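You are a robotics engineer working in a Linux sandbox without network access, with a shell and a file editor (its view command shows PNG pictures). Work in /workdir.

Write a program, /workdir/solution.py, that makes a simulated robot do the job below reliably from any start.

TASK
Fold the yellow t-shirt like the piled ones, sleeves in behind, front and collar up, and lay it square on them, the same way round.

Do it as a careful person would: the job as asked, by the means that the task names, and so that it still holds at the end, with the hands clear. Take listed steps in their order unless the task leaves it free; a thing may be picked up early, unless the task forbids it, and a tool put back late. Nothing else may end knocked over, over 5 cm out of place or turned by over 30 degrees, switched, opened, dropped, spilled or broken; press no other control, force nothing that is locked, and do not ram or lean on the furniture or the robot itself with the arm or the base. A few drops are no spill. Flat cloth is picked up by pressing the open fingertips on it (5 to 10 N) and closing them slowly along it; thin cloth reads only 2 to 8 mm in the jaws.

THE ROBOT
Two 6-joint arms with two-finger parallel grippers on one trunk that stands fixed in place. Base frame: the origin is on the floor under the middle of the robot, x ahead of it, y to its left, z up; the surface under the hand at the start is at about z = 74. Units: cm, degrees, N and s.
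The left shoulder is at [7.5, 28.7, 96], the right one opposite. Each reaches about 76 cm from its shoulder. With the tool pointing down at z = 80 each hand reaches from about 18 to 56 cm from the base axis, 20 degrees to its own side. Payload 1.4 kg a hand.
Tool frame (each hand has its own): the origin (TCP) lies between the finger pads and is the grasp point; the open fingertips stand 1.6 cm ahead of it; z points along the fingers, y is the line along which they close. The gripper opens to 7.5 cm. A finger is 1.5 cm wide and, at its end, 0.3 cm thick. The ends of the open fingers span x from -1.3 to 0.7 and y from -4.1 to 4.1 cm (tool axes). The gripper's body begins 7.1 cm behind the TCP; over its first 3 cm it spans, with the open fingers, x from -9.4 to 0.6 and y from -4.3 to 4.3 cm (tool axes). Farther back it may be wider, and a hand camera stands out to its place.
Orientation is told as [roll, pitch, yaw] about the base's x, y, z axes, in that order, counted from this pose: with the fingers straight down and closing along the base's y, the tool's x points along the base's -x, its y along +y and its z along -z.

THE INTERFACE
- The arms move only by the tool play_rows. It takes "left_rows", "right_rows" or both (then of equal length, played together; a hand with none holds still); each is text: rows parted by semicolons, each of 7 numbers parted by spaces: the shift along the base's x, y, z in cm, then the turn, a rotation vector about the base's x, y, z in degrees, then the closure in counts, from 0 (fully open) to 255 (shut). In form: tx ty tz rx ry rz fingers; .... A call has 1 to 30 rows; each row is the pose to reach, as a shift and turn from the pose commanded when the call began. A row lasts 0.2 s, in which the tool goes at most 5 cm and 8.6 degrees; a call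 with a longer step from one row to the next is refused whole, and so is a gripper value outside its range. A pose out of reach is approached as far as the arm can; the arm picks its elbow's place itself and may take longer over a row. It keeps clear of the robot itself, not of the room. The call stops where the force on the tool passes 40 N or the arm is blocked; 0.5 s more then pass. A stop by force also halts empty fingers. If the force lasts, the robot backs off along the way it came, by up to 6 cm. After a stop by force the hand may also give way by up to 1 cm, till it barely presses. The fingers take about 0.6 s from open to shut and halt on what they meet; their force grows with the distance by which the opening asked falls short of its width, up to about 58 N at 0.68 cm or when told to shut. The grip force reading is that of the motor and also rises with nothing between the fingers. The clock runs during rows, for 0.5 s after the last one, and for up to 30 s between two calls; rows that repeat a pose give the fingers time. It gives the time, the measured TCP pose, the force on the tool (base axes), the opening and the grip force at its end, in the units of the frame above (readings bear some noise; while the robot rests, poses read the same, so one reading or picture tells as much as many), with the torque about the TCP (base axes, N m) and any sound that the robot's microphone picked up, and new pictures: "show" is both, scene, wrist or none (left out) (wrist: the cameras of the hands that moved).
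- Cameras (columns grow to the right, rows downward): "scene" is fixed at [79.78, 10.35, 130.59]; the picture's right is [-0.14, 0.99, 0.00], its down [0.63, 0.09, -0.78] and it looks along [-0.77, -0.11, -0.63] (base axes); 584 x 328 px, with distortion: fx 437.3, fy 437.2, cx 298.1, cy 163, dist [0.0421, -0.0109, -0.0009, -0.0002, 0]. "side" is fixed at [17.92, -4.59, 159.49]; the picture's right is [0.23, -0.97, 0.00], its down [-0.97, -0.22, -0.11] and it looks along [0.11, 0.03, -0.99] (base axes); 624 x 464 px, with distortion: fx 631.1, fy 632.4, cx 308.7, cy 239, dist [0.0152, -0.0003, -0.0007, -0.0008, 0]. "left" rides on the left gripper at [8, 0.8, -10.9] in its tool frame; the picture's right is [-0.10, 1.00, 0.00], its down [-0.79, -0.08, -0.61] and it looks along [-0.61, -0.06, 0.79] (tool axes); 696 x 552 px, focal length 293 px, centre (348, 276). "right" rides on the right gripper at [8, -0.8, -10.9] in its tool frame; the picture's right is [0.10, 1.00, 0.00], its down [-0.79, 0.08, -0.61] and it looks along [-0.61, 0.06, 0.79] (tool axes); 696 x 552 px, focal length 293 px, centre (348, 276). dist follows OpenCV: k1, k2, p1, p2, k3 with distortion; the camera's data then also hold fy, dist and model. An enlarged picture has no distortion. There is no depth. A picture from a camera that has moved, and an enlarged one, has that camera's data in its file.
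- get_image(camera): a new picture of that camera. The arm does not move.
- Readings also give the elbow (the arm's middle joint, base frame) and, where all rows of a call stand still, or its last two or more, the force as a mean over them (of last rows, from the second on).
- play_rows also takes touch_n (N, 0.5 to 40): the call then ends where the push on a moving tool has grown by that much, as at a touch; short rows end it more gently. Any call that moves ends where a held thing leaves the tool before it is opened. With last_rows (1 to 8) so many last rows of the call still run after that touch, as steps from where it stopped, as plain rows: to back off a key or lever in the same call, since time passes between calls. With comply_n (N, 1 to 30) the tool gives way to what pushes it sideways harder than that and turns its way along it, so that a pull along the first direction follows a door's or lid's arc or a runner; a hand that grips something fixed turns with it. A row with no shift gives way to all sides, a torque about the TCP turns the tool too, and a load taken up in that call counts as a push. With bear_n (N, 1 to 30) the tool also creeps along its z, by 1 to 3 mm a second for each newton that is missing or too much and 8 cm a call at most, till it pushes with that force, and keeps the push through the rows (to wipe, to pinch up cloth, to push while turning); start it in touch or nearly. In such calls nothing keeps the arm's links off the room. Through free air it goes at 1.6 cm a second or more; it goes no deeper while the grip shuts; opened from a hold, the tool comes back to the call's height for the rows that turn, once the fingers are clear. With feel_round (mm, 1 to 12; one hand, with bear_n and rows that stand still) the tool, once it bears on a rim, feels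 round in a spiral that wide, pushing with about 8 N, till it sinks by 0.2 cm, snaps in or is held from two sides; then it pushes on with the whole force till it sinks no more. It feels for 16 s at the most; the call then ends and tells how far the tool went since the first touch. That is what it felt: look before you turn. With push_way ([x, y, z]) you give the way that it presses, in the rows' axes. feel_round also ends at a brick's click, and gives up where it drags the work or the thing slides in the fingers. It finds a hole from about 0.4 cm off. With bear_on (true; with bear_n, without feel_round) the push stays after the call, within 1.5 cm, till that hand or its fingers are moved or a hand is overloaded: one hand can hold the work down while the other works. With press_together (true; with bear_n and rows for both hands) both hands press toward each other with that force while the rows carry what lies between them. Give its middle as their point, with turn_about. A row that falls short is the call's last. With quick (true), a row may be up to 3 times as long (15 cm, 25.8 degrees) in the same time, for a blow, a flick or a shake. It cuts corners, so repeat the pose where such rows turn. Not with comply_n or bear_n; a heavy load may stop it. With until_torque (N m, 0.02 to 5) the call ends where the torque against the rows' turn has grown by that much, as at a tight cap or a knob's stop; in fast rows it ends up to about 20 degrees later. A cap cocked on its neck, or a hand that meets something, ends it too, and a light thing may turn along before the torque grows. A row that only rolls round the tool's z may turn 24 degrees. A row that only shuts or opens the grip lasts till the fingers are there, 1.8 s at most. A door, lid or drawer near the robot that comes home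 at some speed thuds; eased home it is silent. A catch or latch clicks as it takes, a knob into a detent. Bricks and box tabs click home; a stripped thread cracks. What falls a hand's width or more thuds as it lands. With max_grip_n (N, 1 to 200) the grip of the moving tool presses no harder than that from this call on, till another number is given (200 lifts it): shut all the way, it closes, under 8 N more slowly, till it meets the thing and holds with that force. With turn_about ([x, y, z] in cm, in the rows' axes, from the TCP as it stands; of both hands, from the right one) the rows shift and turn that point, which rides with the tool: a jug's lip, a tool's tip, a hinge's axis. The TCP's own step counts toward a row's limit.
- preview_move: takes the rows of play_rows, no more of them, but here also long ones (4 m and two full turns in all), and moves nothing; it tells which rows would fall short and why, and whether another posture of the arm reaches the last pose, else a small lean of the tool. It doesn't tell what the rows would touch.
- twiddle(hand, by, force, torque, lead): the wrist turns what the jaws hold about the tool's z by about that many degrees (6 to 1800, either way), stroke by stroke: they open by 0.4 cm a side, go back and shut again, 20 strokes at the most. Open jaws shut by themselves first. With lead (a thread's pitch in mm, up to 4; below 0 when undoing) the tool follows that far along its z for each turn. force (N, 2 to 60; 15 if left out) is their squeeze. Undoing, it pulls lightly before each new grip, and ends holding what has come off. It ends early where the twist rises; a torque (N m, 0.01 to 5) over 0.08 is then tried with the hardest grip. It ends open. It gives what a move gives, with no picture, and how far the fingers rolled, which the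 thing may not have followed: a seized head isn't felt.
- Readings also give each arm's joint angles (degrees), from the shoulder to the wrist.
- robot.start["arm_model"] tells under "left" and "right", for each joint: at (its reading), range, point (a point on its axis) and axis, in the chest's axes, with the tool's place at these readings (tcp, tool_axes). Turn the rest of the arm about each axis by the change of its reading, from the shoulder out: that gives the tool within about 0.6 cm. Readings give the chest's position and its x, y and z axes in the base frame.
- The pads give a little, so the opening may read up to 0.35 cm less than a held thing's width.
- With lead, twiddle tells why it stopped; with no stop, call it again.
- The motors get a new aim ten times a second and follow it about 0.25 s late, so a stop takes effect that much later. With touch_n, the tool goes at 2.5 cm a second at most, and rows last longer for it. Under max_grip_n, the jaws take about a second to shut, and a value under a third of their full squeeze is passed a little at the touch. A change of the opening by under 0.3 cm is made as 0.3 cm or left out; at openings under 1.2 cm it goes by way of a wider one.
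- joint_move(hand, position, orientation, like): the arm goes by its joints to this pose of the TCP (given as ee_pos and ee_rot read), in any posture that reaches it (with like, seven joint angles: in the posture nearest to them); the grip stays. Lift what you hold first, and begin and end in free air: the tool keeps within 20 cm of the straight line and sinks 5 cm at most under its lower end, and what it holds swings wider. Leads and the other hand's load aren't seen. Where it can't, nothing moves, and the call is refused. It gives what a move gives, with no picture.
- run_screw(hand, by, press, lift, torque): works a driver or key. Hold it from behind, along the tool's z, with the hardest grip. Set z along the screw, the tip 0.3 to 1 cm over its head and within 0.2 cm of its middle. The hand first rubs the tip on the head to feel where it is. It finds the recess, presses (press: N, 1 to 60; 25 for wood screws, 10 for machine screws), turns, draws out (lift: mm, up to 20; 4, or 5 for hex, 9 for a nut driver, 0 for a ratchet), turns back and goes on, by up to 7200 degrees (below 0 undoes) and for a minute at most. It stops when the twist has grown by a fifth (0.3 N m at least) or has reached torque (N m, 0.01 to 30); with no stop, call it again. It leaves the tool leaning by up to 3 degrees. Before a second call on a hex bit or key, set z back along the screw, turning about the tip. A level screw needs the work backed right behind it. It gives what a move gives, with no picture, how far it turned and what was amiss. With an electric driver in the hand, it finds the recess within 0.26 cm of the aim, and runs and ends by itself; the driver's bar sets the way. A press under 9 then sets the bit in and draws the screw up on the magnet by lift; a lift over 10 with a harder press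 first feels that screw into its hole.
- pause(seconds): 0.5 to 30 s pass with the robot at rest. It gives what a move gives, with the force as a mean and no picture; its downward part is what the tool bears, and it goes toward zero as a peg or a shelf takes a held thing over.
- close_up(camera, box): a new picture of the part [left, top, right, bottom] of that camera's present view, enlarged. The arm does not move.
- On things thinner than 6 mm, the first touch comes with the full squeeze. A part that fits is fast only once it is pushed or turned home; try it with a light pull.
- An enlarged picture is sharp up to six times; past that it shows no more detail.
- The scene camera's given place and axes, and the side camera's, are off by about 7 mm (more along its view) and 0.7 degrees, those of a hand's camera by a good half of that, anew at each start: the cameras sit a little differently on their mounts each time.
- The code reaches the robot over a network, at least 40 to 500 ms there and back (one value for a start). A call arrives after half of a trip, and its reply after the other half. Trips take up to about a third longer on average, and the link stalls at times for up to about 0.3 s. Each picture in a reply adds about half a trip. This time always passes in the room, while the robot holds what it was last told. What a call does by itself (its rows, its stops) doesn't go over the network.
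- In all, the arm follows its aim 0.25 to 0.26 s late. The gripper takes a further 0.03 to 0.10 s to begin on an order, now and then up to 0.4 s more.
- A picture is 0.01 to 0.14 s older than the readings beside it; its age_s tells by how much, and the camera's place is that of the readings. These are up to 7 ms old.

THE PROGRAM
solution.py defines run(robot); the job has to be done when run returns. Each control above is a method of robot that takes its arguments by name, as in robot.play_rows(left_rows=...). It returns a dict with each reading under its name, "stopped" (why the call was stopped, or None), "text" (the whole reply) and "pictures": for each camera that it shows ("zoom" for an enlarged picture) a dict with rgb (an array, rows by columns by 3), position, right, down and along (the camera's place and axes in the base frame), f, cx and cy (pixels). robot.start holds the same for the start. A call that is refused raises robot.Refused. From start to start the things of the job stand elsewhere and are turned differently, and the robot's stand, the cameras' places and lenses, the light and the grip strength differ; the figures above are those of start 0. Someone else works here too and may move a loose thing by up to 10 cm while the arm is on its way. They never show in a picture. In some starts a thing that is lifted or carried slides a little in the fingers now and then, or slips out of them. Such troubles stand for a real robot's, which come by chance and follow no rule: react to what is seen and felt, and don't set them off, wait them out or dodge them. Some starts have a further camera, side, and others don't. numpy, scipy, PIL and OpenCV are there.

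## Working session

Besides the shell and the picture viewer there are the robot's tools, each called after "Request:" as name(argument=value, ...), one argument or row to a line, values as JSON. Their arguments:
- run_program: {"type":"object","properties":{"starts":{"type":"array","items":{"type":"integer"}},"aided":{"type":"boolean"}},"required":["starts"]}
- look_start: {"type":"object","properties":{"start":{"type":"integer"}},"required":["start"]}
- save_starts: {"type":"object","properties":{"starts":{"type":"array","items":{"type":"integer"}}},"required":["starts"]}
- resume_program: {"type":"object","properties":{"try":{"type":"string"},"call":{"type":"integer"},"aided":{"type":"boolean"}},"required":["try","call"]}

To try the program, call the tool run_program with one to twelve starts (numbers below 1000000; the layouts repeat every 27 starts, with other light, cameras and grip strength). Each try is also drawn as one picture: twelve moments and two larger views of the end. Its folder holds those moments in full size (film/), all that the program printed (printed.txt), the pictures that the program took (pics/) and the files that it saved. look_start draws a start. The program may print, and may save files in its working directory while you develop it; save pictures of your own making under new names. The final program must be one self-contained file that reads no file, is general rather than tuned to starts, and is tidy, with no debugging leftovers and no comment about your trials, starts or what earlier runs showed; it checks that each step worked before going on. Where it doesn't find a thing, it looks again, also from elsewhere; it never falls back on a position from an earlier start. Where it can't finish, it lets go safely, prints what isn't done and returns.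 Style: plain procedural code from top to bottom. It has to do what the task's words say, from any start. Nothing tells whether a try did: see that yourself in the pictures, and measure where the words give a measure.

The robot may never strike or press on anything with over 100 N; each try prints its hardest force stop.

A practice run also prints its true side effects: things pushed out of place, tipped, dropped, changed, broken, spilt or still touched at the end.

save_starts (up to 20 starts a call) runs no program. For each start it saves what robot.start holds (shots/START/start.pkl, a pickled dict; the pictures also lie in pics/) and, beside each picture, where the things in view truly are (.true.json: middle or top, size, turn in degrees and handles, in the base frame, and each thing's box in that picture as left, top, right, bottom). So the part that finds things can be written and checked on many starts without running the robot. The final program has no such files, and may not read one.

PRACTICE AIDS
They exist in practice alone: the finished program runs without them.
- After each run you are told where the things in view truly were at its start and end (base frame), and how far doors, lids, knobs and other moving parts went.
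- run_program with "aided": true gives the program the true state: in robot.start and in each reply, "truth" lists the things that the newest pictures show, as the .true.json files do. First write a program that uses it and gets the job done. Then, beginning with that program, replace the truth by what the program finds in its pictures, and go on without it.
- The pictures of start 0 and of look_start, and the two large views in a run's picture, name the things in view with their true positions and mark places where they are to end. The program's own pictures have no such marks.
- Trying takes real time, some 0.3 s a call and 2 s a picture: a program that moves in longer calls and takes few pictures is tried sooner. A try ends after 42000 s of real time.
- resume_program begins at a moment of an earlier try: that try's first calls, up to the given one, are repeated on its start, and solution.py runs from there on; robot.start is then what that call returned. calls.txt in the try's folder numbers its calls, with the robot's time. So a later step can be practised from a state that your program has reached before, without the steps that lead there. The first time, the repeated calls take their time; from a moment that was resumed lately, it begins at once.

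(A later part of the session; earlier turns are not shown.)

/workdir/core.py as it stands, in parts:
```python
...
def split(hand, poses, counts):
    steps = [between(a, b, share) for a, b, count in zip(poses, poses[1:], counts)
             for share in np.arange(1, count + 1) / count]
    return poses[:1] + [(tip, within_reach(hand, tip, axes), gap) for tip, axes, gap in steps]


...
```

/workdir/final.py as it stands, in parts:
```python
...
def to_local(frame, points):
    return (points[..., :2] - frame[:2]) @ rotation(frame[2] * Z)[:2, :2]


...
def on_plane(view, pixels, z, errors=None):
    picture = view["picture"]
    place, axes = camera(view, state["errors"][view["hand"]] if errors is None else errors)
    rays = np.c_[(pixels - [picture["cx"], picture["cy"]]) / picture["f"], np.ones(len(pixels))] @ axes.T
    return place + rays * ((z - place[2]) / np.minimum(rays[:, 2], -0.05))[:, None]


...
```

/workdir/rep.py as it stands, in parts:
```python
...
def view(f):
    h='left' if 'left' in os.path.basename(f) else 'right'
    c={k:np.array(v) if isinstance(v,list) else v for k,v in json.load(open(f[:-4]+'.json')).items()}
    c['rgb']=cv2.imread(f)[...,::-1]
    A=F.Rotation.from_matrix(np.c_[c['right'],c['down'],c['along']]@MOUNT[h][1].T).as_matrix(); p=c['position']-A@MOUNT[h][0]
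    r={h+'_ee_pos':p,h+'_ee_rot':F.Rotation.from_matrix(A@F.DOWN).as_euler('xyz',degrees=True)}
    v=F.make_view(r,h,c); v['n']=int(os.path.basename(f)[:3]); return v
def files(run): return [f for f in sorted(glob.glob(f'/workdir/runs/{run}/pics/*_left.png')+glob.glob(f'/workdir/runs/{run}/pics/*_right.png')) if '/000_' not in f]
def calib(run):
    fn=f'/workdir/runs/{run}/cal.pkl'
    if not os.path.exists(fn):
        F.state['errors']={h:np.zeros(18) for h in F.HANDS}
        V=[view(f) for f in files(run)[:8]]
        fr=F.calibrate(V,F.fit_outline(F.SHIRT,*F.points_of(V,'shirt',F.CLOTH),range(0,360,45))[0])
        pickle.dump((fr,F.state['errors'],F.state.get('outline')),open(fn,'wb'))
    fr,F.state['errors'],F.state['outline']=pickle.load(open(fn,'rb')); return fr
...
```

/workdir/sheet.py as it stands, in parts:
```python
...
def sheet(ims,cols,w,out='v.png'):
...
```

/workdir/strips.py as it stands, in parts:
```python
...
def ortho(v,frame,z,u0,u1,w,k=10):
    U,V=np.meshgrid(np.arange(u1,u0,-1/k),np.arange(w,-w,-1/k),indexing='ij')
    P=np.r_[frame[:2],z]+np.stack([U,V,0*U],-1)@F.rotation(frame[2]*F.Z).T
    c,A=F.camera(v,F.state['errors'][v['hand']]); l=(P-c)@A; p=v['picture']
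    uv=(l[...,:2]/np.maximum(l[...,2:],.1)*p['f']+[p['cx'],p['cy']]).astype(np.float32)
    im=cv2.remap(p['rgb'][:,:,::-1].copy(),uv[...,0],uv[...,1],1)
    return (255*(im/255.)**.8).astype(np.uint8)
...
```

Request:
run_program(
  starts=[2025,2026,2027,2028,2029,2030,2031,2032,2033,2034,2035,2036],
)

```text
start 2025: the program ran to its end; ended at 165 s after 96 calls; force stops 0; side effects: none; picture: runs/036_start2025/film.png
truly, at the start (base frame, cm): yellow t-shirt middle [40.6, 5.2, 74.2], its own corners (two of the hem, then the upper outer ends) [[19.6, 19.6, 74.2], [20.6, -10.5, 74.2], [51.5, -17.4, 74.3], [49.8, 28.6, 74.3]], the middle of its top edge [58.6, 5.9, 74.2], 100% lying open; folded blue t-shirt middle [37.0, -39.2, 77.0], turned -66.0 degrees; folded red t-shirt middle [37.2, -38.2, 75.0], turned -68.0 degrees; washing basket middle [46.8, 44.8, 77.5], turned -90.0 degrees
truly, at the end (base frame, cm): yellow t-shirt middle [36.8, -39.0, 79.7], its own corners (two of the hem, then the upper outer ends) [[40.5, -35.3, 78.8], [41.6, -37.5, 78.7], [40.2, -38.2, 78.2], [44.1, -39.7, 79.7]], the middle of its top edge [46.7, -35.2, 77.5], 28% lying open; folded blue t-shirt middle [37.0, -39.2, 77.0], turned -66.0 degrees; folded red t-shirt middle [37.2, -38.2, 75.0], turned -68.0 degrees; washing basket middle [46.8, 44.8, 77.5], turned -90.0 degrees
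The folded t-shirt measures 19.9 by 17.9 cm; its edges are up to 1.5 cm off the pile's.

start 2026: the program ran to its end; ended at 196 s after 94 calls; force stops 0; side effects: none; picture: runs/036_start2026/film.png
truly, at the start (base frame, cm): yellow t-shirt middle [39.9, 2.8, 74.2], its own corners (two of the hem, then the upper outer ends) [[20.2, 18.9, 74.2], [18.6, -11.1, 74.2], [48.7, -20.7, 74.3], [51.2, 25.2, 74.3]], the middle of its top edge [57.9, 1.8, 74.2], 100% lying open; folded blue t-shirt middle [33.4, -41.2, 77.0], turned -65.0 degrees; folded red t-shirt middle [33.6, -40.2, 75.0], turned -68.0 degrees; washing basket middle [46.8, 44.8, 77.5], turned -90.0 degrees
truly, at the end (base frame, cm): yellow t-shirt middle [33.8, -40.6, 79.6], its own corners (two of the hem, then the upper outer ends) [[37.2, -37.8, 78.4], [42.0, -43.2, 78.7], [37.1, -34.6, 78.2], [41.0, -42.3, 80.2]], the middle of its top edge [42.8, -36.1, 76.3], 27% lying open; folded blue t-shirt middle [33.4, -41.2, 77.0], turned -65.0 degrees; folded red t-shirt middle [33.6, -40.2, 75.0], turned -68.0 degrees; washing basket middle [46.8, 44.8, 77.5], turned -90.0 degrees
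The folded t-shirt measures 19.6 by 18.0 cm; its edges are up to 1.6 cm off the pile's.

start 2027: the program ran to its end; ended at 231 s after 121 calls; force stops 0; side effects: none; picture: runs/036_start2027/film.png
truly, at the start (base frame, cm): yellow t-shirt middle [41.5, 1.6, 74.2], its own corners (two of the hem, then the upper outer ends) [[20.3, 15.7, 74.2], [21.7, -14.4, 74.2], [52.6, -20.9, 74.3], [50.5, 25.1, 74.3]], the middle of its top edge [59.5, 2.5, 74.2], 100% lying open; folded blue t-shirt middle [30.3, -39.5, 77.0], turned -64.0 degrees; folded red t-shirt middle [30.5, -38.5, 75.0], turned -67.0 degrees; washing basket middle [46.8, 44.8, 77.5], turned -90.0 degrees
truly, at the end (base frame, cm): yellow t-shirt middle [33.5, -39.5, 79.5], its own corners (two of the hem, then the upper outer ends) [[38.6, -33.4, 79.1], [42.6, -39.3, 78.9], [37.7, -37.9, 78.7], [39.9, -38.4, 80.5]], the middle of its top edge [42.5, -36.4, 78.1], 27% lying open; folded blue t-shirt middle [33.1, -39.5, 77.0], turned -65.0 degrees; folded red t-shirt middle [33.2, -38.5, 75.0], turned -67.0 degrees; washing basket middle [46.8, 44.8, 77.5], turned -90.0 degrees
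The folded t-shirt measures 19.4 by 19.2 cm; its edges are up to 1.6 cm off the pile's.

start 2028: the program ran to its end; ended at 224 s after 123 calls; force stops 0; side effects: none; picture: runs/036_start2028/film.png
truly, at the start (base frame, cm): yellow t-shirt middle [38.9, 0.1, 74.2], its own corners (two of the hem, then the upper outer ends) [[17.7, 14.1, 74.2], [19.2, -15.9, 74.2], [50.1, -22.3, 74.3], [47.8, 23.6, 74.3]], the middle of its top edge [56.9, 1.0, 74.2], 100% lying open; folded blue t-shirt middle [38.0, -43.0, 77.0], turned -62.0 degrees; folded red t-shirt middle [38.1, -42.2, 75.0], turned -65.0 degrees
truly, at the end (base frame, cm): yellow t-shirt middle [37.8, -42.7, 79.4], its own corners (two of the hem, then the upper outer ends) [[39.4, -34.8, 78.5], [45.2, -43.5, 78.3], [44.9, -39.6, 78.2], [44.8, -42.0, 79.1]], the middle of its top edge [47.0, -38.2, 76.6], 30% lying open; folded blue t-shirt middle [37.6, -43.0, 77.0], turned -65.0 degrees; folded red t-shirt middle [38.0, -42.3, 75.0], turned -68.0 degrees; washing basket middle [51.8, 39.8, 77.5], turned -90.0 degrees
The folded t-shirt measures 20.1 by 20.7 cm; its edges are up to 2.0 cm off the pile's.

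start 2029: the program ran to its end; ended at 213 s after 117 calls; force stops 0; side effects: none; picture: runs/036_start2029/film.png
truly, at the start (base frame, cm): yellow t-shirt middle [46.0, 11.1, 74.2], its own corners (two of the hem, then the upper outer ends) [[23.5, 23.0, 74.2], [27.9, -6.8, 74.2], [59.3, -10.2, 74.3], [52.6, 35.3, 74.3]], the middle of its top edge [63.8, 13.7, 74.2], 100% lying open; folded blue t-shirt middle [42.8, -34.1, 77.0], turned -79.0 degrees; folded red t-shirt middle [43.2, -33.1, 75.0], turned -82.0 degrees; washing basket middle [56.8, 49.8, 77.5], turned -90.0 degrees
truly, at the end (base frame, cm): yellow t-shirt middle [41.2, -33.9, 79.5], its own corners (two of the hem, then the upper outer ends) [[47.7, -32.7, 78.7], [48.9, -37.2, 78.5], [45.8, -30.2, 79.5], [47.1, -36.3, 79.6]], the middle of its top edge [51.0, -32.2, 78.3], 28% lying open; folded blue t-shirt middle [42.5, -34.0, 77.0], turned -81.0 degrees; folded red t-shirt middle [43.1, -33.5, 75.0], turned -84.0 degrees; washing basket middle [56.8, 49.8, 77.5], turned -90.0 degrees
The folded t-shirt measures 19.7 by 18.8 cm; its edges are up to 1.1 cm off the pile's.

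start 2030: the program ran to its end; ended at 182 s after 98 calls; force stops 0; side effects: none; picture: runs/036_start2030/film.png
truly, at the start (base frame, cm): yellow t-shirt middle [41.1, 13.7, 74.2], its own corners (two of the hem, then the upper outer ends) [[22.4, 31.0, 74.2], [19.0, 1.1, 74.2], [48.5, -10.3, 74.3], [53.7, 35.5, 74.3]], the middle of its top edge [59.0, 11.7, 74.2], 100% lying open; washing basket middle [46.8, 54.8, 77.5], turned -90.0 degrees; folded blue t-shirt middle [38.3, -31.8, 77.0], turned -86.0 degrees; folded red t-shirt middle [38.9, -31.2, 75.0], turned -89.0 degrees
truly, at the end (base frame, cm): yellow t-shirt middle [37.1, -31.4, 79.6], its own corners (two of the hem, then the upper outer ends) [[42.6, -29.4, 78.6], [41.3, -34.9, 79.9], [41.5, -36.8, 78.2], [43.1, -34.1, 80.5]], the middle of its top edge [47.9, -30.7, 78.2], 30% lying open; folded blue t-shirt middle [38.3, -31.8, 77.0], turned -86.0 degrees; folded red t-shirt middle [38.9, -31.2, 75.0], turned -89.0 degrees; washing basket middle [46.8, 54.8, 77.5], turned -90.0 degrees
The folded t-shirt measures 19.9 by 18.3 cm; its edges are up to 1.4 cm off the pile's.

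start 2031: the program ran to its end; ended at 246 s after 123 calls; force stops 0; side effects: none; picture: runs/036_start2031/film.png
truly, at the start (base frame, cm): yellow t-shirt middle [38.2, 2.5, 74.2], its own corners (two of the hem, then the upper outer ends) [[18.4, 18.5, 74.2], [17.0, -11.5, 74.2], [47.1, -21.0, 74.3], [49.4, 25.0, 74.3]], the middle of its top edge [56.2, 1.6, 74.2], 100% lying open; folded blue t-shirt middle [39.6, -39.1, 77.0], turned -89.0 degrees; folded red t-shirt middle [40.2, -38.6, 75.0], turned -92.0 degrees; washing basket middle [51.8, 44.8, 77.5], turned -90.0 degrees
truly, at the end (base frame, cm): yellow t-shirt middle [39.4, -39.0, 79.4], its own corners (two of the hem, then the upper outer ends) [[43.6, -37.2, 78.4], [45.5, -41.0, 78.6], [44.3, -38.6, 78.2], [45.7, -42.1, 79.5]], the middle of its top edge [50.2, -39.0, 77.8], 29% lying open; folded blue t-shirt middle [39.9, -38.8, 77.0], turned -92.0 degrees; folded red t-shirt middle [40.4, -38.6, 75.0], turned -95.0 degrees; washing basket middle [51.8, 44.8, 77.5], turned -90.0 degrees
The folded t-shirt measures 19.9 by 18.3 cm; its edges are up to 1.1 cm off the pile's.

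start 2032: the program ran to its end; ended at 229 s after 117 calls; force stops 0; side effects: none; picture: runs/036_start2032/film.png
truly, at the start (base frame, cm): yellow t-shirt middle [46.0, 0.3, 74.2], its own corners (two of the hem, then the upper outer ends) [[24.8, 14.4, 74.2], [26.2, -15.7, 74.2], [57.1, -22.2, 74.3], [55.0, 23.8, 74.3]], the middle of its top edge [64.0, 1.2, 74.2], 100% lying open; folded blue t-shirt middle [40.0, -42.8, 77.0], turned -81.0 degrees; folded red t-shirt middle [40.5, -41.8, 75.0], turned -83.0 degrees; washing basket middle [56.8, 39.8, 77.5], turned -90.0 degrees
truly, at the end (base frame, cm): yellow t-shirt middle [38.7, -42.6, 79.4], its own corners (two of the hem, then the upper outer ends) [[44.8, -39.2, 78.5], [46.3, -46.5, 78.4], [44.4, -40.0, 78.8], [44.9, -44.4, 80.0]], the middle of its top edge [48.8, -40.7, 78.2], 28% lying open; folded blue t-shirt middle [39.9, -43.3, 77.0], turned -87.0 degrees; folded red t-shirt middle [40.5, -42.2, 75.0], turned -87.0 degrees; washing basket middle [56.8, 39.8, 77.5], turned -90.0 degrees
The folded t-shirt measures 20.0 by 19.8 cm; its edges are up to 2.4 cm off the pile's.

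start 2033: the program ran to its end; ended at 280 s after 136 calls; force stops 0; side effects: none; picture: runs/036_start2033/film.png
truly, at the start (base frame, cm): yellow t-shirt middle [41.8, -1.7, 74.2], its own corners (two of the hem, then the upper outer ends) [[23.0, 15.4, 74.2], [19.8, -14.6, 74.2], [49.4, -25.7, 74.3], [54.2, 20.1, 74.3]], the middle of its top edge [59.7, -3.6, 74.2], 100% lying open; folded blue t-shirt middle [38.2, -43.9, 77.0], turned -56.0 degrees; folded red t-shirt middle [38.2, -43.5, 75.0], turned -59.0 degrees; washing basket middle [51.8, 39.8, 77.5], turned -90.0 degrees
truly, at the end (base frame, cm): yellow t-shirt middle [38.6, -43.1, 79.5], its own corners (two of the hem, then the upper outer ends) [[44.3, -37.5, 79.0], [47.3, -42.8, 78.8], [42.3, -40.6, 79.1], [44.5, -42.8, 80.7]], the middle of its top edge [47.0, -38.8, 77.9], 27% lying open; folded blue t-shirt middle [38.2, -43.7, 77.0], turned -58.0 degrees; folded red t-shirt middle [38.5, -43.4, 75.0], turned -60.0 degrees; washing basket middle [51.8, 39.8, 77.5], turned -90.0 degrees
The folded t-shirt measures 19.3 by 18.9 cm; its edges are up to 1.5 cm off the pile's.

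start 2034: the program ran to its end; ended at 216 s after 118 calls; force stops 0; side effects: none; picture: runs/036_start2034/film.png
truly, at the start (base frame, cm): yellow t-shirt middle [40.1, 7.8, 74.2], its own corners (two of the hem, then the upper outer ends) [[19.1, 22.2, 74.2], [20.1, -7.9, 74.2], [50.9, -14.8, 74.3], [49.4, 31.2, 74.3]], the middle of its top edge [58.1, 8.4, 74.2], 100% lying open; folded blue t-shirt middle [40.6, -34.9, 77.0], turned -85.0 degrees; folded red t-shirt middle [41.2, -34.1, 75.0], turned -87.0 degrees; washing basket middle [51.8, 49.8, 77.5], turned -90.0 degrees
truly, at the end (base frame, cm): yellow t-shirt middle [39.4, -34.0, 79.8], its own corners (two of the hem, then the upper outer ends) [[44.2, -31.8, 78.6], [45.3, -33.9, 78.8], [42.8, -31.1, 79.2], [46.3, -37.2, 79.6]], the middle of its top edge [49.7, -34.5, 78.2], 26% lying open; folded blue t-shirt middle [40.6, -34.4, 77.0], turned -85.0 degrees; folded red t-shirt middle [41.2, -34.1, 75.0], turned -88.0 degrees; washing basket middle [51.8, 49.8, 77.5], turned -90.0 degrees
The folded t-shirt measures 19.8 by 17.8 cm; its edges are up to 0.8 cm off the pile's.

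start 2035: the program ran to its end; ended at 229 s after 127 calls; force stops 0; side effects: none; picture: runs/036_start2035/film.png
truly, at the start (base frame, cm): yellow t-shirt middle [53.3, 0.3, 74.2], its own corners (two of the hem, then the upper outer ends) [[32.7, 15.2, 74.2], [32.9, -14.9, 74.2], [63.5, -22.6, 74.3], [63.2, 23.4, 74.3]], the middle of its top edge [71.3, 0.4, 74.2], 100% lying open; folded blue t-shirt middle [36.1, -40.7, 77.0], turned -90.0 degrees; folded red t-shirt middle [36.6, -40.2, 75.0], turned -93.0 degrees
truly, at the end (base frame, cm): yellow t-shirt middle [36.1, -41.0, 79.5], its own corners (two of the hem, then the upper outer ends) [[43.9, -41.5, 79.6], [43.9, -46.1, 78.8], [39.5, -38.8, 79.6], [39.8, -44.9, 80.1]], the middle of its top edge [45.5, -41.1, 78.9], 26% lying open; folded blue t-shirt middle [36.4, -40.5, 77.0], turned -91.0 degrees; folded red t-shirt middle [36.9, -40.4, 75.0], turned -95.0 degrees; washing basket middle [56.8, 44.8, 77.5], turned -90.0 degrees
The folded t-shirt measures 19.3 by 19.1 cm; its edges are up to 2.2 cm off the pile's.

start 2036: the program ran to its end; ended at 249 s after 124 calls; force stops 0; side effects: none; picture: runs/036_start2036/film.png
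truly, at the start (base frame, cm): yellow t-shirt middle [41.3, -1.8, 74.2], its own corners (two of the hem, then the upper outer ends) [[19.3, 11.0, 74.2], [22.5, -18.9, 74.2], [53.7, -23.6, 74.3], [48.9, 22.2, 74.3]], the middle of its top edge [59.2, 0.2, 74.2], 100% lying open; folded blue t-shirt middle [32.7, -44.8, 77.0], turned -96.0 degrees; folded red t-shirt middle [33.2, -44.4, 75.0], turned -98.0 degrees
truly, at the end (base frame, cm): yellow t-shirt middle [32.4, -45.4, 79.6], its own corners (two of the hem, then the upper outer ends) [[37.3, -45.8, 78.7], [39.1, -49.0, 78.5], [36.6, -46.4, 79.5], [38.4, -48.1, 80.3]], the middle of its top edge [42.5, -46.0, 78.2], 28% lying open; folded blue t-shirt middle [32.9, -44.9, 77.0], turned -97.0 degrees; folded red t-shirt middle [33.4, -44.8, 75.0], turned -101.0 degrees; washing basket middle [51.8, 39.8, 77.5], turned -90.0 degrees
The folded t-shirt measures 20.1 by 19.4 cm; its edges are up to 1.4 cm off the pile's.
```

```bash
cd /workdir; ls runs/036_start2028 runs/036_start2028/pics runs/036_start2028/film; head -c 1500 runs/036_start2028/calls.txt; cat fin.py
```

```text
runs/036_start2028:
calls.txt
film
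film.png
pics
printed.txt
solution.py

runs/036_start2028/film:
00_0s.png
01_17s.png
02_34s.png
03_47s.png
04_65s.png
05_85s.png
06_103s.png
07_122s.png
08_145s.png
09_162s.png
10_192s.png
11_224s.png

runs/036_start2028/pics:
000_left.json
000_left.png
000_right.json
000_right.png
000_scene.json
000_scene.png
000_side.json
000_side.png
002_left.json
002_left.png
003_right.json
003_right.png
007_left.json
007_left.png
008_right.json
008_right.png
011_left.json
011_left.png
013_right.json
013_right.png
016_left.json
016_left.png
017_right.json
017_right.png
022_right.json
022_right.png
024_right.json
024_right.png
048_left.json
048_left.png
049_right.json
049_right.png
053_left.json
053_left.png
055_left.json
055_left.png
078_left.json
078_left.png
079_right.json
079_right.png
083_right.json
083_right.png
087_right.json
087_right.png
096_right.json
096_right.png
100_right.json
100_right.png
103_right.json
103_right.png
117_right.json
117_right.png
122_right.json
122_right.png
130_right.json
130_right.png
137_right.json
137_right.png
140_right.json
140_right.png
150_right.json
150_right.png
153_right.json
153_right.png
1 2.1 s pause
2 2.2 s get_image
3 2.5 s get_image
4 4.5 s play_rows
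5 6.6 s pause
6 6.7 s get_image
7 7.0 s get_image
8 9.4 s play_rows
9 11.6 s pause
10 11.7 s get_image
11 12.0 s get_image
12 14.4 s play_rows
13 16.5 s pause
14 16.6 s get_image
15 16.9 s get_image
16 22.6 s play_rows
17 24.7 s pause
18 24.8 s get_image
19 27.1 s pause
20 27.2 s get_image
21 29.0 s play_rows
22 30.5 s play_rows
23 32.5 s play_rows
24 34.1 s play_rows
25 35.6 s play_rows
26 36.7 s pause
27 39.0 s play_rows
28 41.2 s play_rows
29 43.7 s play_rows
30 45.6 s play_rows
31 47.4 s play_rows
32 49.5 s play_rows
33 51.5 s play_rows
34 53.3 s play_rows
35 55.4 s play_rows
36 58.9 s play_rows
37 61.0 s pause
38 61.1 s get_image
39 61.4 s get_image
40 65.2 s play_rows
41 67.3 s pause
42 67.4 s get_image
43 69.7 s pause
44 69.8 s get_image
45 72.2 s play_rows
46 73.6 s play_rows
47 76.2 s play_rows
48 78.5 s play_rows
49 79.6 s pause
50 81.2 s play_rows
51 82.7 s play_rows
52 85.4 s play_rows
53 87.5 s play_rows
54 89.2 s play_rows
55 91.2 s play_rows
56 93.1 s play_rows
57 94.9 s play_rows
58 96.9 s play_rows
59 100.4 s play_rows
60 102.5 s pause
61 102.7 s get_image
62 102.9 s get_image
63 108.4 s play_rows
64 110.5 s pause
65 110.7 s get_image
66 114.3 s play_rows
67 116.4 s pause
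68 116.5 s get_image
69 119.7 s play_rows
70 121.5 s play_rows
71 124.4 s play_rows
72 126.0 s play_rows
73 128.3 s play_rows
74 130.4 s pause
75 130.5 s get_image
76 134.1 s play_rows
77 136.2 s pause
78 136.4 s get_image
7"""Final packets: one ortho view each, merged from the two inspection views, with the pile's true box."""
import sys,re,glob
from strips import *
ims=[]
for a in sys.argv[2:]:
    n,_,ss=a.partition(':')
    for s in (ss.split(',') if ss else [d.split('start')[1] for d in sorted(glob.glob(f'runs/{int(n):03d}_start*'))]):
        L=runlog(n,s); vs=views(L,'after3')[-2:]
        if not vs: continue
        B=tr(L,'blue','after3'); f=np.r_[B['centre'][:2],B['yaw']+90]
        v=min(vs,key=lambda v:abs(F.to_local(f,v['picture']['position'])[1]))
        im=ortho(v,f,79.5,-14,14,14,12); cv2.rectangle(im,(168-108,168-119),(168+108,168+119),(0,255,0),1)
        ims.append((im,f'{n}:{s} '+' '.join(re.findall(r'variant (.*)',open(f'runs/{int(n):03d}_start{s}/trace.txt').read()))))
c=int(sys.argv[1]); sheet.sheet(ims,c,min(1600//c,400))
```

View /workdir/runs/036_start2028/film.png

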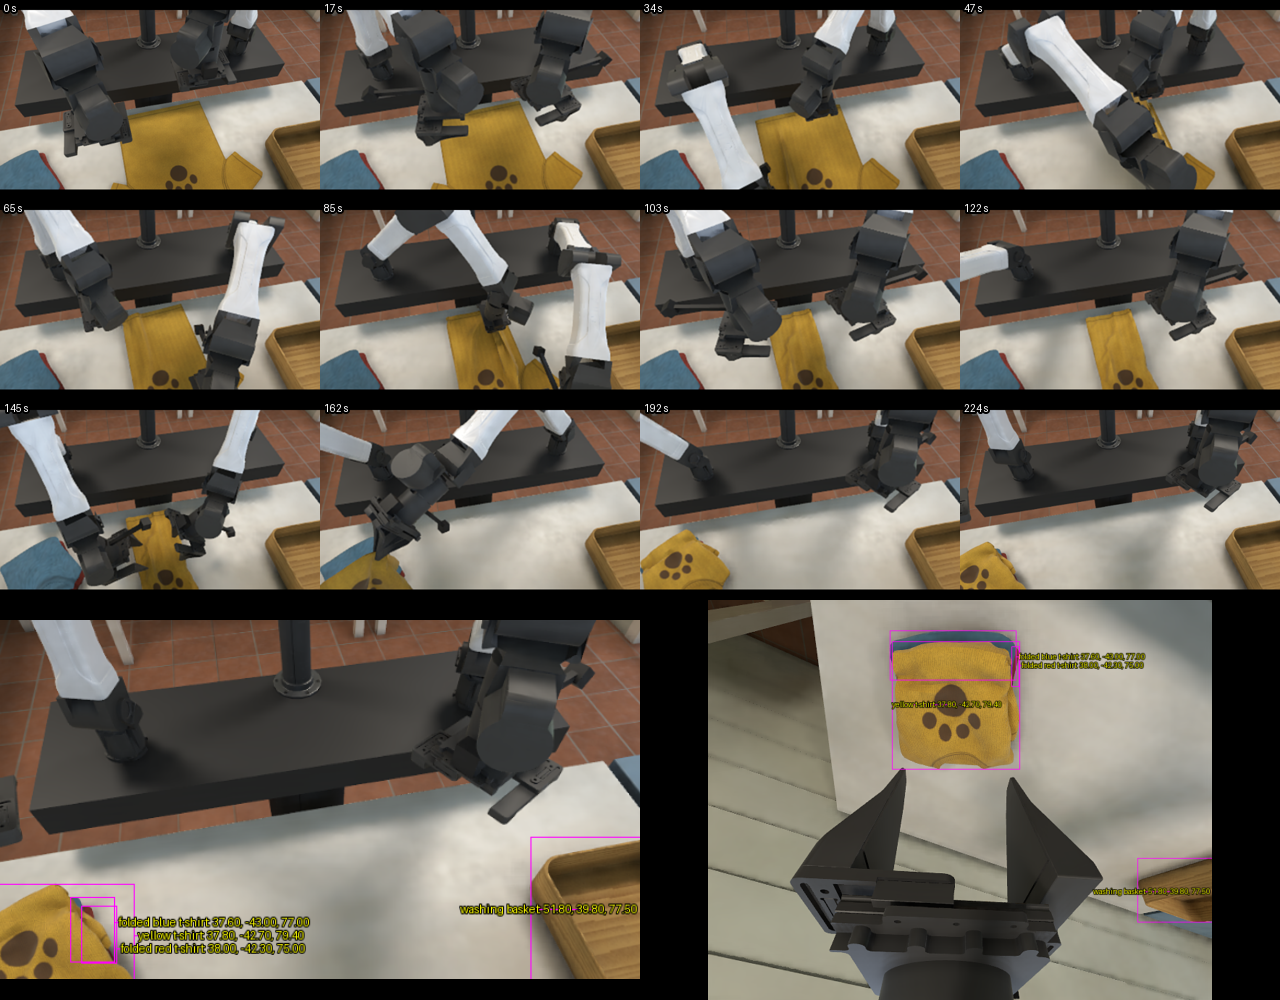

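```bash
cd /workdir && cat > fin3.py <<'E'
"""Unaided runs: last two right views against the pile's true end pose. args: RUN start:x,y,yaw ..."""
import sys,sheet
from rep import *
from strips import ortho
np.set_printoptions(precision=1,suppress=True,linewidth=220,formatter={'float':lambda x:f'{x:5.1f}'})
ims=[]
for a in sys.argv[2:]:
    s,t=a.split(':'); x,y,yaw=map(float,t.split(',')); f=np.array([x,y,yaw+90]); run=f'{int(sys.argv[1]):03d}_start{s}'
    calib(run); vs=[view(p) for p in files(run) if 'right' in os.path.basename(p)][-2:] if False else [view(p) for p in [q for q in files(run) if 'right' in os.path.basename(q)][-2:]]
    o=[ortho(v,f,79.3,-14,14,14,12) for v in vs]; k=int(np.argmin([abs(F.to_local(f,v['picture']['position'])[1]) for v in vs]))
    im=np.where((o[k].sum(2)==0)[...,None],o[1-k],o[k]); cv2.rectangle(im,(168-108,168-119),(168+108,168+119),(0,255,0),1)
    ims.append((im,f'{s} L{int(s)%27}'))
    out=[]
    for v in vs:
        e=F.to_local(f,F.on_plane(v,v['shirt'][1],79.3)); out.append(np.percentile(e,[.5,99.5],axis=0).T.ravel() if len(e) else np.zeros(4))
    print(s,*out)
sheet.sheet(ims,4,400)
E
python3 fin3.py 36 2025:37.0,-39.2,-66 2026:33.4,-41.2,-65 2027:33.1,-39.5,-65 2028:37.6,-43.0,-65 2029:42.5,-34.0,-81 2030:38.3,-31.8,-86 2031:39.9,-38.8,-92 2032:39.9,-43.3,-87 2033:38.2,-43.7,-58 2034:40.6,-34.4,-85 2035:36.4,-40.5,-91 2036:32.9,-44.9,-97
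```

```text
2025 [ -9.4  10.4  -8.7   9.1] [ -9.2   9.9  -8.3   9.0]
2026 [ -9.2  10.3  -9.0   9.1] [ -8.9  10.0  -8.5   8.9]
2027 [ -9.4   9.9  -9.6   9.2] [ -8.8   9.7  -9.1   9.6]
2028 [ -9.2  10.8 -10.5   9.6] [ -8.6  10.5 -10.4   9.3]
2029 [-10.5   9.5  -9.4   8.8] [-10.6   8.9  -9.2   9.0]
2030 [-10.5   9.4  -9.0   9.1] [-10.4   9.2  -8.7   9.3]
2031 [-10.0   9.8  -9.4   8.6] [ -9.8   9.8  -9.3   8.5]
2032 [ -9.7  10.2  -8.5  10.4] [ -9.7  10.0  -7.7  10.5]
2033 [ -9.2   9.7 -10.1   8.7] [ -8.9   9.5  -9.5   8.9]
2034 [-10.5   9.1  -8.4   8.9] [-10.3   9.2  -8.5   8.8]
2035 [-10.2   9.0 -11.0   7.6] [-10.0   8.8 -10.5   8.0]
2036 [ -9.8  10.0  -9.4   9.3] [ -9.7  10.1  -9.0   9.2]
```

View /workdir/v.png

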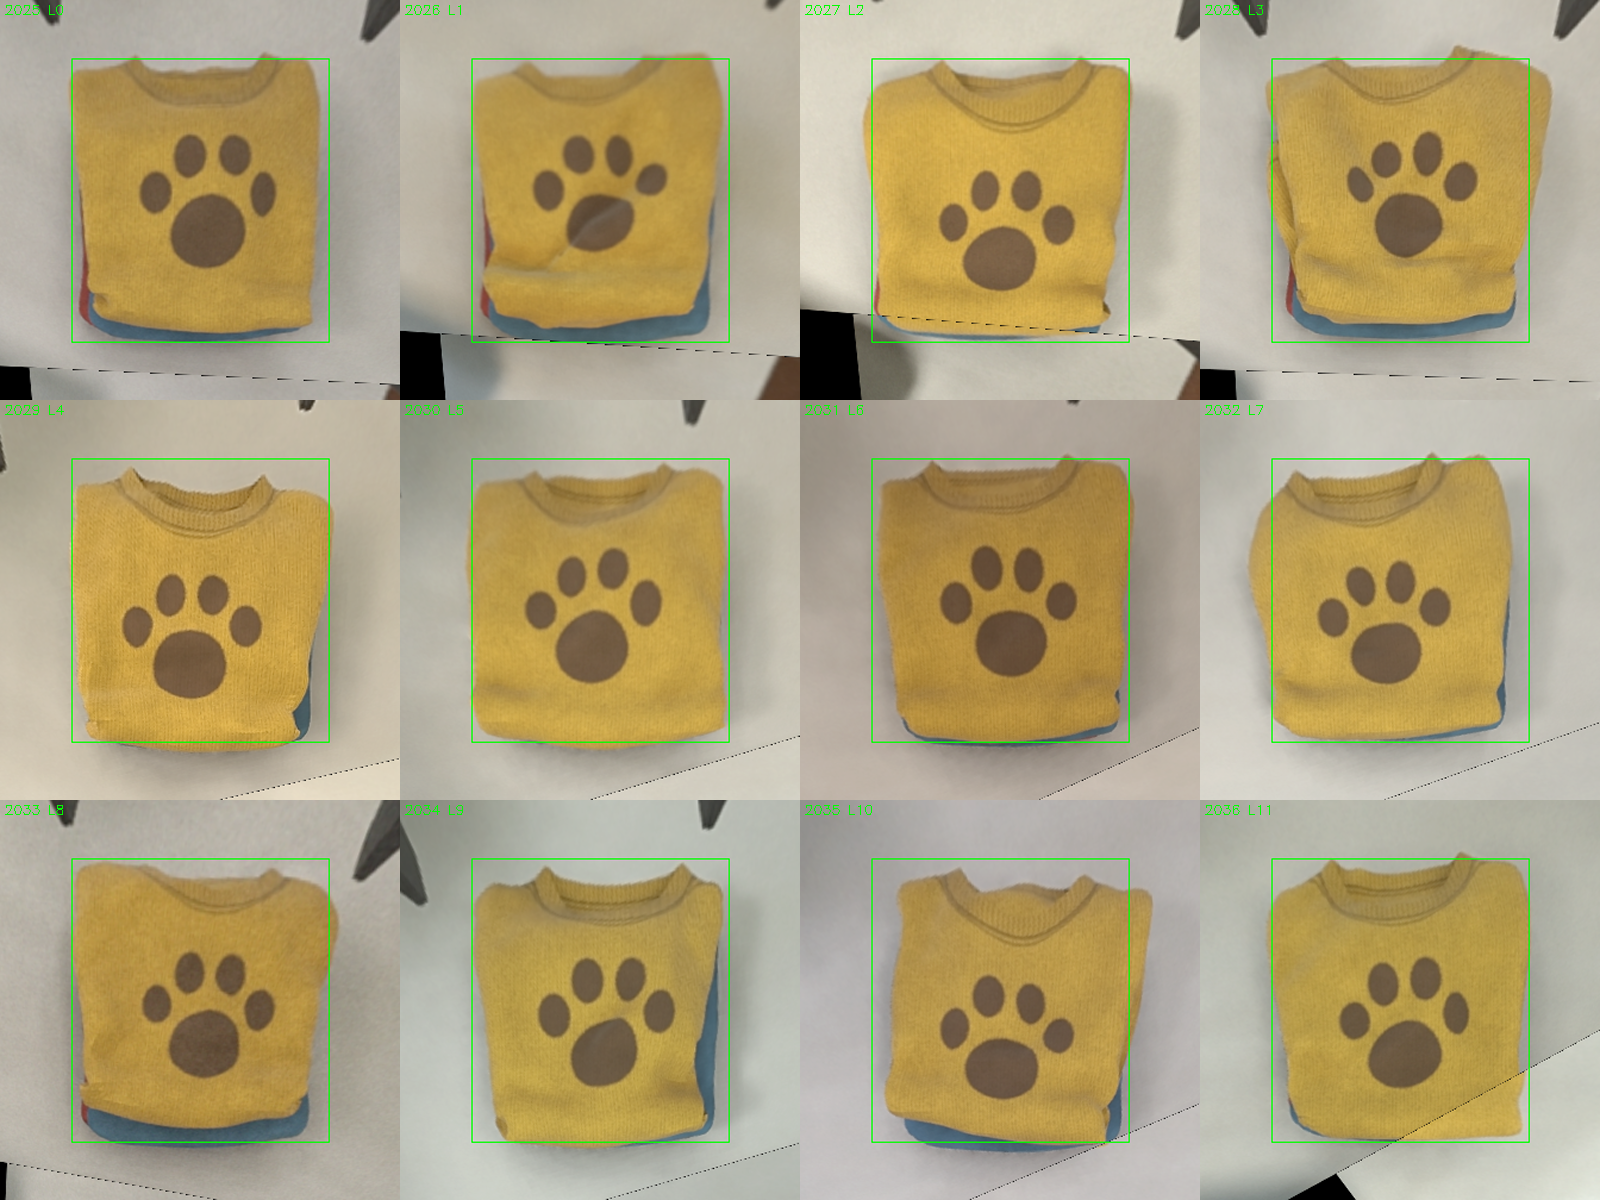

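Request:
run_program(
  starts=[2037,2038,2039,2040,2041,2042,2043,2044,2045,2046,2047,2048],
)

```text
start 2037: the program ran to its end; ended at 231 s after 115 calls; force stops 0; side effects: none; picture: runs/037_start2037/film.png
truly, at the start (base frame, cm): yellow t-shirt middle [45.2, 1.9, 74.2], its own corners (two of the hem, then the upper outer ends) [[24.9, 17.3, 74.2], [24.5, -12.8, 74.2], [54.9, -21.3, 74.3], [55.6, 24.7, 74.3]], the middle of its top edge [63.2, 1.6, 74.2], 100% lying open; folded blue t-shirt middle [43.2, -41.2, 77.0], turned -60.0 degrees; folded red t-shirt middle [43.2, -40.6, 75.0], turned -62.0 degrees
truly, at the end (base frame, cm): yellow t-shirt middle [42.9, -40.7, 79.4], its own corners (two of the hem, then the upper outer ends) [[48.6, -35.1, 78.8], [51.7, -38.7, 78.6], [47.7, -35.3, 80.1], [48.6, -41.2, 80.1]], the middle of its top edge [51.3, -36.5, 78.6], 27% lying open; folded blue t-shirt middle [42.8, -41.0, 77.0], turned -61.0 degrees; folded red t-shirt middle [43.2, -40.6, 75.0], turned -65.0 degrees; washing basket middle [56.8, 44.8, 77.5], turned -90.0 degrees
The folded t-shirt measures 19.2 by 18.6 cm; its edges are up to 1.3 cm off the pile's.

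start 2038: the program ran to its end; ended at 189 s after 108 calls; force stops 0; side effects: none; picture: runs/037_start2038/film.png
truly, at the start (base frame, cm): yellow t-shirt middle [41.1, 5.0, 74.2], its own corners (two of the hem, then the upper outer ends) [[20.5, 20.0, 74.2], [20.7, -10.1, 74.2], [51.3, -17.9, 74.3], [51.0, 28.1, 74.3]], the middle of its top edge [59.1, 5.1, 74.2], 100% lying open; folded blue t-shirt middle [25.2, -32.8, 77.0], turned -84.0 degrees; folded red t-shirt middle [25.8, -32.0, 75.0], turned -87.0 degrees; washing basket middle [46.8, 49.8, 77.5], turned -90.0 degrees
truly, at the end (base frame, cm): yellow t-shirt middle [29.2, -33.2, 79.6], its own corners (two of the hem, then the upper outer ends) [[34.1, -32.2, 78.3], [35.5, -35.8, 78.5], [34.5, -32.4, 78.1], [35.4, -36.9, 79.5]], the middle of its top edge [39.5, -33.3, 77.1], 27% lying open; folded blue t-shirt middle [28.9, -32.8, 77.0], turned -84.0 degrees; folded red t-shirt middle [29.4, -32.0, 75.0], turned -87.0 degrees; washing basket middle [46.8, 49.8, 77.5], turned -90.0 degrees
The folded t-shirt measures 19.4 by 17.3 cm; its edges are up to 1.4 cm off the pile's.

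start 2039: the program ran to its end; ended at 219 s after 118 calls; force stops 0; side effects: none; picture: runs/037_start2039/film.png
truly, at the start (base frame, cm): yellow t-shirt middle [40.9, 3.6, 74.2], its own corners (two of the hem, then the upper outer ends) [[17.3, 13.1, 74.2], [24.8, -16.1, 74.2], [56.4, -16.2, 74.3], [44.9, 28.4, 74.3]], the middle of its top edge [58.3, 8.1, 74.2], 100% lying open; folded blue t-shirt middle [36.4, -40.0, 77.0], turned -117.0 degrees; folded red t-shirt middle [36.6, -39.8, 75.0], turned -120.0 degrees; washing basket middle [46.8, 44.8, 77.5], turned -90.0 degrees
truly, at the end (base frame, cm): yellow t-shirt middle [36.1, -40.0, 79.8], its own corners (two of the hem, then the upper outer ends) [[41.0, -44.6, 78.8], [41.3, -46.0, 78.6], [40.9, -40.7, 79.5], [38.1, -46.5, 80.6]], the middle of its top edge [45.3, -45.2, 78.8], 25% lying open; folded blue t-shirt middle [36.9, -40.3, 77.0], turned -119.0 degrees; folded red t-shirt middle [37.0, -40.2, 75.0], turned -121.0 degrees; washing basket middle [46.8, 44.8, 77.5], turned -90.0 degrees
The folded t-shirt measures 20.3 by 16.7 cm; its edges are up to 1.1 cm off the pile's.

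start 2040: the program ran to its end; ended at 259 s after 123 calls; force stops 0; side effects: none; picture: runs/037_start2040/film.png
truly, at the start (base frame, cm): yellow t-shirt middle [41.5, -5.9, 74.2], its own corners (two of the hem, then the upper outer ends) [[20.9, 9.1, 74.2], [21.0, -21.0, 74.2], [51.6, -28.9, 74.3], [51.5, 17.1, 74.3]], the middle of its top edge [59.5, -5.8, 74.2], 100% lying open; folded blue t-shirt middle [42.1, -49.3, 77.0], turned -68.0 degrees; folded red t-shirt middle [42.3, -48.3, 75.0], turned -71.0 degrees; washing basket middle [51.8, 34.8, 77.5], turned -90.0 degrees
truly, at the end (base frame, cm): yellow t-shirt middle [41.3, -48.7, 79.4], its own corners (two of the hem, then the upper outer ends) [[47.0, -42.5, 78.6], [48.9, -51.0, 78.7], [45.9, -45.9, 78.6], [47.3, -48.2, 80.1]], the middle of its top edge [51.3, -46.0, 77.5], 30% lying open; folded blue t-shirt middle [41.4, -49.4, 77.0], turned -72.0 degrees; folded red t-shirt middle [41.9, -48.9, 75.0], turned -73.0 degrees; washing basket middle [51.8, 34.8, 77.5], turned -90.0 degrees
The folded t-shirt measures 19.7 by 20.0 cm; its edges are up to 1.8 cm off the pile's.

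start 2041: the program ran to its end; ended at 195 s after 109 calls; force stops 0; side effects: none; picture: runs/037_start2041/film.png
truly, at the start (base frame, cm): yellow t-shirt middle [40.1, 10.1, 74.2], its own corners (two of the hem, then the upper outer ends) [[18.9, 24.2, 74.2], [20.3, -5.8, 74.2], [51.2, -12.4, 74.3], [49.1, 33.6, 74.3]], the middle of its top edge [58.1, 10.9, 74.2], 100% lying open; folded blue t-shirt middle [27.8, -30.3, 77.0], turned -69.0 degrees; folded red t-shirt middle [28.0, -29.2, 75.0], turned -71.0 degrees; washing basket middle [46.8, 49.8, 77.5], turned -90.0 degrees
truly, at the end (base frame, cm): yellow t-shirt middle [31.1, -30.5, 79.7], its own corners (two of the hem, then the upper outer ends) [[34.9, -25.1, 78.8], [34.8, -32.0, 79.0], [35.3, -30.8, 78.1], [37.7, -33.0, 79.6]], the middle of its top edge [41.8, -28.1, 77.1], 28% lying open; folded blue t-shirt middle [31.3, -30.3, 77.0], turned -69.0 degrees; folded red t-shirt middle [31.5, -29.2, 75.0], turned -71.0 degrees; washing basket middle [46.8, 49.8, 77.5], turned -90.0 degrees
The folded t-shirt measures 20.1 by 17.6 cm; its edges are up to 1.5 cm off the pile's.

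start 2042: the program ran to its end; ended at 227 s after 118 calls; force stops 0; side effects: none; picture: runs/037_start2042/film.png
truly, at the start (base frame, cm): yellow t-shirt middle [43.7, 5.1, 74.2], its own corners (two of the hem, then the upper outer ends) [[24.7, 22.0, 74.2], [21.8, -8.0, 74.2], [51.5, -18.8, 74.3], [55.9, 27.0, 74.3]], the middle of its top edge [61.6, 3.3, 74.2], 100% lying open; folded blue t-shirt middle [34.4, -38.4, 77.0], turned -92.0 degrees; folded red t-shirt middle [35.0, -37.9, 75.0], turned -94.0 degrees; washing basket middle [51.8, 44.8, 77.5], turned -90.0 degrees
truly, at the end (base frame, cm): yellow t-shirt middle [33.5, -37.7, 79.6], its own corners (two of the hem, then the upper outer ends) [[40.1, -37.0, 79.1], [40.8, -39.1, 79.4], [38.6, -36.5, 79.2], [37.2, -42.1, 80.0]], the middle of its top edge [43.4, -39.3, 79.5], 26% lying open; folded blue t-shirt middle [34.6, -38.2, 77.0], turned -94.0 degrees; folded red t-shirt middle [35.0, -38.1, 75.0], turned -97.0 degrees; washing basket middle [51.8, 44.8, 77.5], turned -90.0 degrees
The folded t-shirt measures 19.2 by 17.9 cm; its edges are up to 0.6 cm off the pile's.

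start 2043: the program ran to its end; ended at 186 s after 104 calls; force stops 0; side effects: none; picture: runs/037_start2043/film.png
truly, at the start (base frame, cm): yellow t-shirt middle [43.2, 5.8, 74.2], its own corners (two of the hem, then the upper outer ends) [[21.9, 19.7, 74.2], [23.6, -10.4, 74.2], [54.6, -16.6, 74.3], [51.9, 29.4, 74.3]], the middle of its top edge [61.2, 6.9, 74.2], 100% lying open; folded blue t-shirt middle [32.9, -37.8, 77.0], turned -72.0 degrees; folded red t-shirt middle [33.2, -36.7, 75.0], turned -74.0 degrees
truly, at the end (base frame, cm): yellow t-shirt middle [32.8, -37.4, 79.4], its own corners (two of the hem, then the upper outer ends) [[40.0, -33.0, 78.9], [40.0, -36.6, 79.9], [38.0, -33.6, 79.6], [39.2, -38.7, 80.3]], the middle of its top edge [42.2, -35.6, 78.3], 27% lying open; folded blue t-shirt middle [32.9, -37.8, 77.0], turned -72.0 degrees; folded red t-shirt middle [33.2, -36.7, 75.0], turned -74.0 degrees; washing basket middle [51.8, 49.8, 77.5], turned -90.0 degrees
The folded t-shirt measures 19.4 by 19.2 cm; its edges are up to 1.5 cm off the pile's.

start 2044: the program ran to its end; ended at 196 s after 108 calls; force stops 0; side effects: none; picture: runs/037_start2044/film.png
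truly, at the start (base frame, cm): yellow t-shirt middle [41.2, 10.0, 74.2], its own corners (two of the hem, then the upper outer ends) [[18.0, 20.5, 74.2], [24.2, -9.0, 74.2], [55.8, -10.4, 74.3], [46.3, 34.6, 74.3]], the middle of its top edge [58.8, 13.7, 74.2], 100% lying open; folded blue t-shirt middle [32.9, -33.1, 77.0], turned -52.0 degrees; folded red t-shirt middle [32.8, -32.9, 75.0], turned -55.0 degrees; washing basket middle [46.8, 49.8, 77.5], turned -90.0 degrees
truly, at the end (base frame, cm): yellow t-shirt middle [34.7, -34.0, 79.6], its own corners (two of the hem, then the upper outer ends) [[37.7, -26.8, 78.5], [44.1, -34.7, 78.2], [39.0, -33.7, 78.6], [40.8, -33.8, 80.4]], the middle of its top edge [42.7, -27.8, 78.2], 27% lying open; folded blue t-shirt middle [34.8, -33.3, 77.0], turned -52.0 degrees; folded red t-shirt middle [34.7, -33.0, 75.0], turned -55.0 degrees; washing basket middle [46.8, 49.8, 77.5], turned -90.0 degrees
The folded t-shirt measures 20.0 by 18.7 cm; its edges are up to 2.1 cm off the pile's.

start 2045: the program ran to its end; ended at 214 s after 110 calls; force stops 0; side effects: none; picture: runs/037_start2045/film.png
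truly, at the start (base frame, cm): yellow t-shirt middle [42.3, 14.3, 74.2], its own corners (two of the hem, then the upper outer ends) [[20.1, 26.8, 74.2], [23.7, -3.1, 74.2], [55.0, -7.4, 74.3], [49.6, 38.3, 74.3]], the middle of its top edge [60.2, 16.4, 74.2], 100% lying open; folded blue t-shirt middle [33.5, -26.7, 77.0], turned -121.0 degrees; folded red t-shirt middle [33.6, -26.2, 75.0], turned -124.0 degrees; washing basket middle [51.8, 54.8, 77.5], turned -90.0 degrees
truly, at the end (base frame, cm): yellow t-shirt middle [34.3, -26.2, 79.7], its own corners (two of the hem, then the upper outer ends) [[40.1, -27.9, 78.9], [39.4, -31.0, 78.9], [38.0, -26.9, 79.6], [37.4, -33.1, 80.3]], the middle of its top edge [41.8, -32.4, 78.2], 26% lying open; folded blue t-shirt middle [35.0, -26.7, 77.0], turned -121.0 degrees; folded red t-shirt middle [35.1, -26.2, 75.0], turned -124.0 degrees
The folded t-shirt measures 19.3 by 17.6 cm; its edges are up to 0.8 cm off the pile's.

start 2046: the program ran to its end; ended at 225 s after 118 calls; force stops 0; side effects: none; picture: runs/037_start2046/film.png
truly, at the start (base frame, cm): yellow t-shirt middle [42.0, -1.2, 74.2], its own corners (two of the hem, then the upper outer ends) [[18.6, 9.0, 74.2], [25.3, -20.4, 74.2], [56.9, -21.4, 74.3], [46.7, 23.5, 74.3]], the middle of its top edge [59.5, 2.8, 74.2], 100% lying open; folded blue t-shirt middle [40.1, -42.6, 77.0], turned -119.0 degrees; folded red t-shirt middle [40.3, -42.3, 75.0], turned -121.0 degrees
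truly, at the end (base frame, cm): yellow t-shirt middle [39.1, -41.3, 79.7], its own corners (two of the hem, then the upper outer ends) [[47.4, -42.7, 78.7], [41.3, -47.3, 79.0], [39.3, -46.0, 79.5], [42.4, -47.7, 80.1]], the middle of its top edge [46.4, -48.7, 78.3], 28% lying open; folded blue t-shirt middle [39.9, -42.1, 77.0], turned -126.0 degrees; folded red t-shirt middle [40.2, -42.6, 75.0], turned -129.0 degrees; washing basket middle [51.8, 39.8, 77.5], turned -90.0 degrees
The folded t-shirt measures 19.8 by 17.7 cm; its edges are up to 0.7 cm off the pile's.

start 2047: the program ran to its end; ended at 186 s after 96 calls; force stops 0; side effects: none; picture: runs/037_start2047/film.png
truly, at the start (base frame, cm): yellow t-shirt middle [48.1, 5.1, 74.2], its own corners (two of the hem, then the upper outer ends) [[25.7, 17.2, 74.2], [29.8, -12.7, 74.2], [61.2, -16.3, 74.3], [54.9, 29.2, 74.3]], the middle of its top edge [65.9, 7.5, 74.2], 100% lying open; folded blue t-shirt middle [36.9, -35.7, 77.0], turned -75.0 degrees; folded red t-shirt middle [37.3, -34.7, 75.0], turned -78.0 degrees; washing basket middle [56.8, 44.8, 77.5], turned -90.0 degrees
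truly, at the end (base frame, cm): yellow t-shirt middle [36.0, -35.3, 79.4], its own corners (two of the hem, then the upper outer ends) [[43.0, -31.0, 78.8], [44.1, -37.9, 78.7], [40.6, -32.5, 78.9], [41.6, -36.2, 80.3]], the middle of its top edge [45.3, -31.9, 78.2], 29% lying open; folded blue t-shirt middle [36.9, -35.7, 77.0], turned -75.0 degrees; folded red t-shirt middle [37.3, -34.7, 75.0], turned -78.0 degrees; washing basket middle [56.8, 44.8, 77.5], turned -90.0 degrees
The folded t-shirt measures 19.4 by 20.1 cm; its edges are up to 2.3 cm off the pile's.

start 2048: the program ran to its end; ended at 194 s after 95 calls; force stops 0; side effects: none; picture: runs/037_start2048/film.png
truly, at the start (base frame, cm): yellow t-shirt middle [43.9, 8.3, 74.2], its own corners (two of the hem, then the upper outer ends) [[22.3, 21.7, 74.2], [24.6, -8.3, 74.2], [55.7, -13.9, 74.3], [52.2, 32.0, 74.3]], the middle of its top edge [61.8, 9.6, 74.2], 100% lying open; folded blue t-shirt middle [40.2, -34.3, 77.0], turned -80.0 degrees; folded red t-shirt middle [40.7, -33.4, 75.0], turned -83.0 degrees; washing basket middle [51.8, 49.8, 77.5], turned -90.0 degrees
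truly, at the end (base frame, cm): yellow t-shirt middle [39.4, -34.4, 79.6], its own corners (two of the hem, then the upper outer ends) [[46.6, -30.3, 79.6], [45.0, -36.1, 79.0], [43.2, -34.7, 79.4], [45.0, -36.5, 80.0]], the middle of its top edge [49.4, -32.0, 78.2], 27% lying open; folded blue t-shirt middle [40.2, -34.3, 77.0], turned -80.0 degrees; folded red t-shirt middle [40.7, -33.4, 75.0], turned -83.0 degrees; washing basket middle [51.8, 49.8, 77.5], turned -90.0 degrees
The folded t-shirt measures 19.6 by 18.6 cm; its edges are up to 1.0 cm off the pile's.
```

```bash
cd /workdir; cp v.png v036.png; python3 fin3.py 37 2037:42.8,-41.0,-61 2038:28.9,-32.8,-84 2039:36.9,-40.3,-119 2040:41.4,-49.4,-72 2041:31.3,-30.3,-69 2042:34.6,-38.2,-94 2043:32.9,-37.8,-72 2044:34.8,-33.3,-52 2045:35.0,-26.7,-121 2046:39.9,-42.1,-126 2047:36.9,-35.7,-75 2048:40.2,-34.3,-80
```

```text
2037 [ -9.4   9.9  -9.5   8.6] [ -9.0   9.6  -9.2   8.8]
2038 [ -9.4  10.1  -9.9   7.1] [ -6.2   9.8  -9.7   7.2]
2039 [-10.8   9.3  -8.4   7.6] [-10.8   9.4  -7.5   7.8]
2040 [ -9.9   9.9 -10.1   9.1] [ -9.5   9.8  -9.5   9.6]
2041 [ -9.7  10.4  -8.8   8.3] [ -7.0   9.8  -8.7   8.6]
2042 [-10.4   8.7  -9.0   8.2] [-10.4   8.5  -8.7   8.8]
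2043 [ -9.8   9.7  -9.4   9.7] [ -9.0   9.4  -9.4   9.6]
2044 [ -9.9  10.0 -10.7   7.9] [ -9.2   9.8 -10.4   7.8]
2045 [-10.4   8.6  -8.8   8.0] [-10.4   8.9  -8.7   8.6]
2046 [-10.6   8.8  -8.9   8.2] [-10.6   9.0  -8.8   8.6]
2047 [-10.8   8.7  -9.3  10.8] [-10.8   8.3  -8.9  10.3]
2048 [ -9.4  10.0  -9.1   9.4] [ -9.2   9.8  -8.5   9.3]
```

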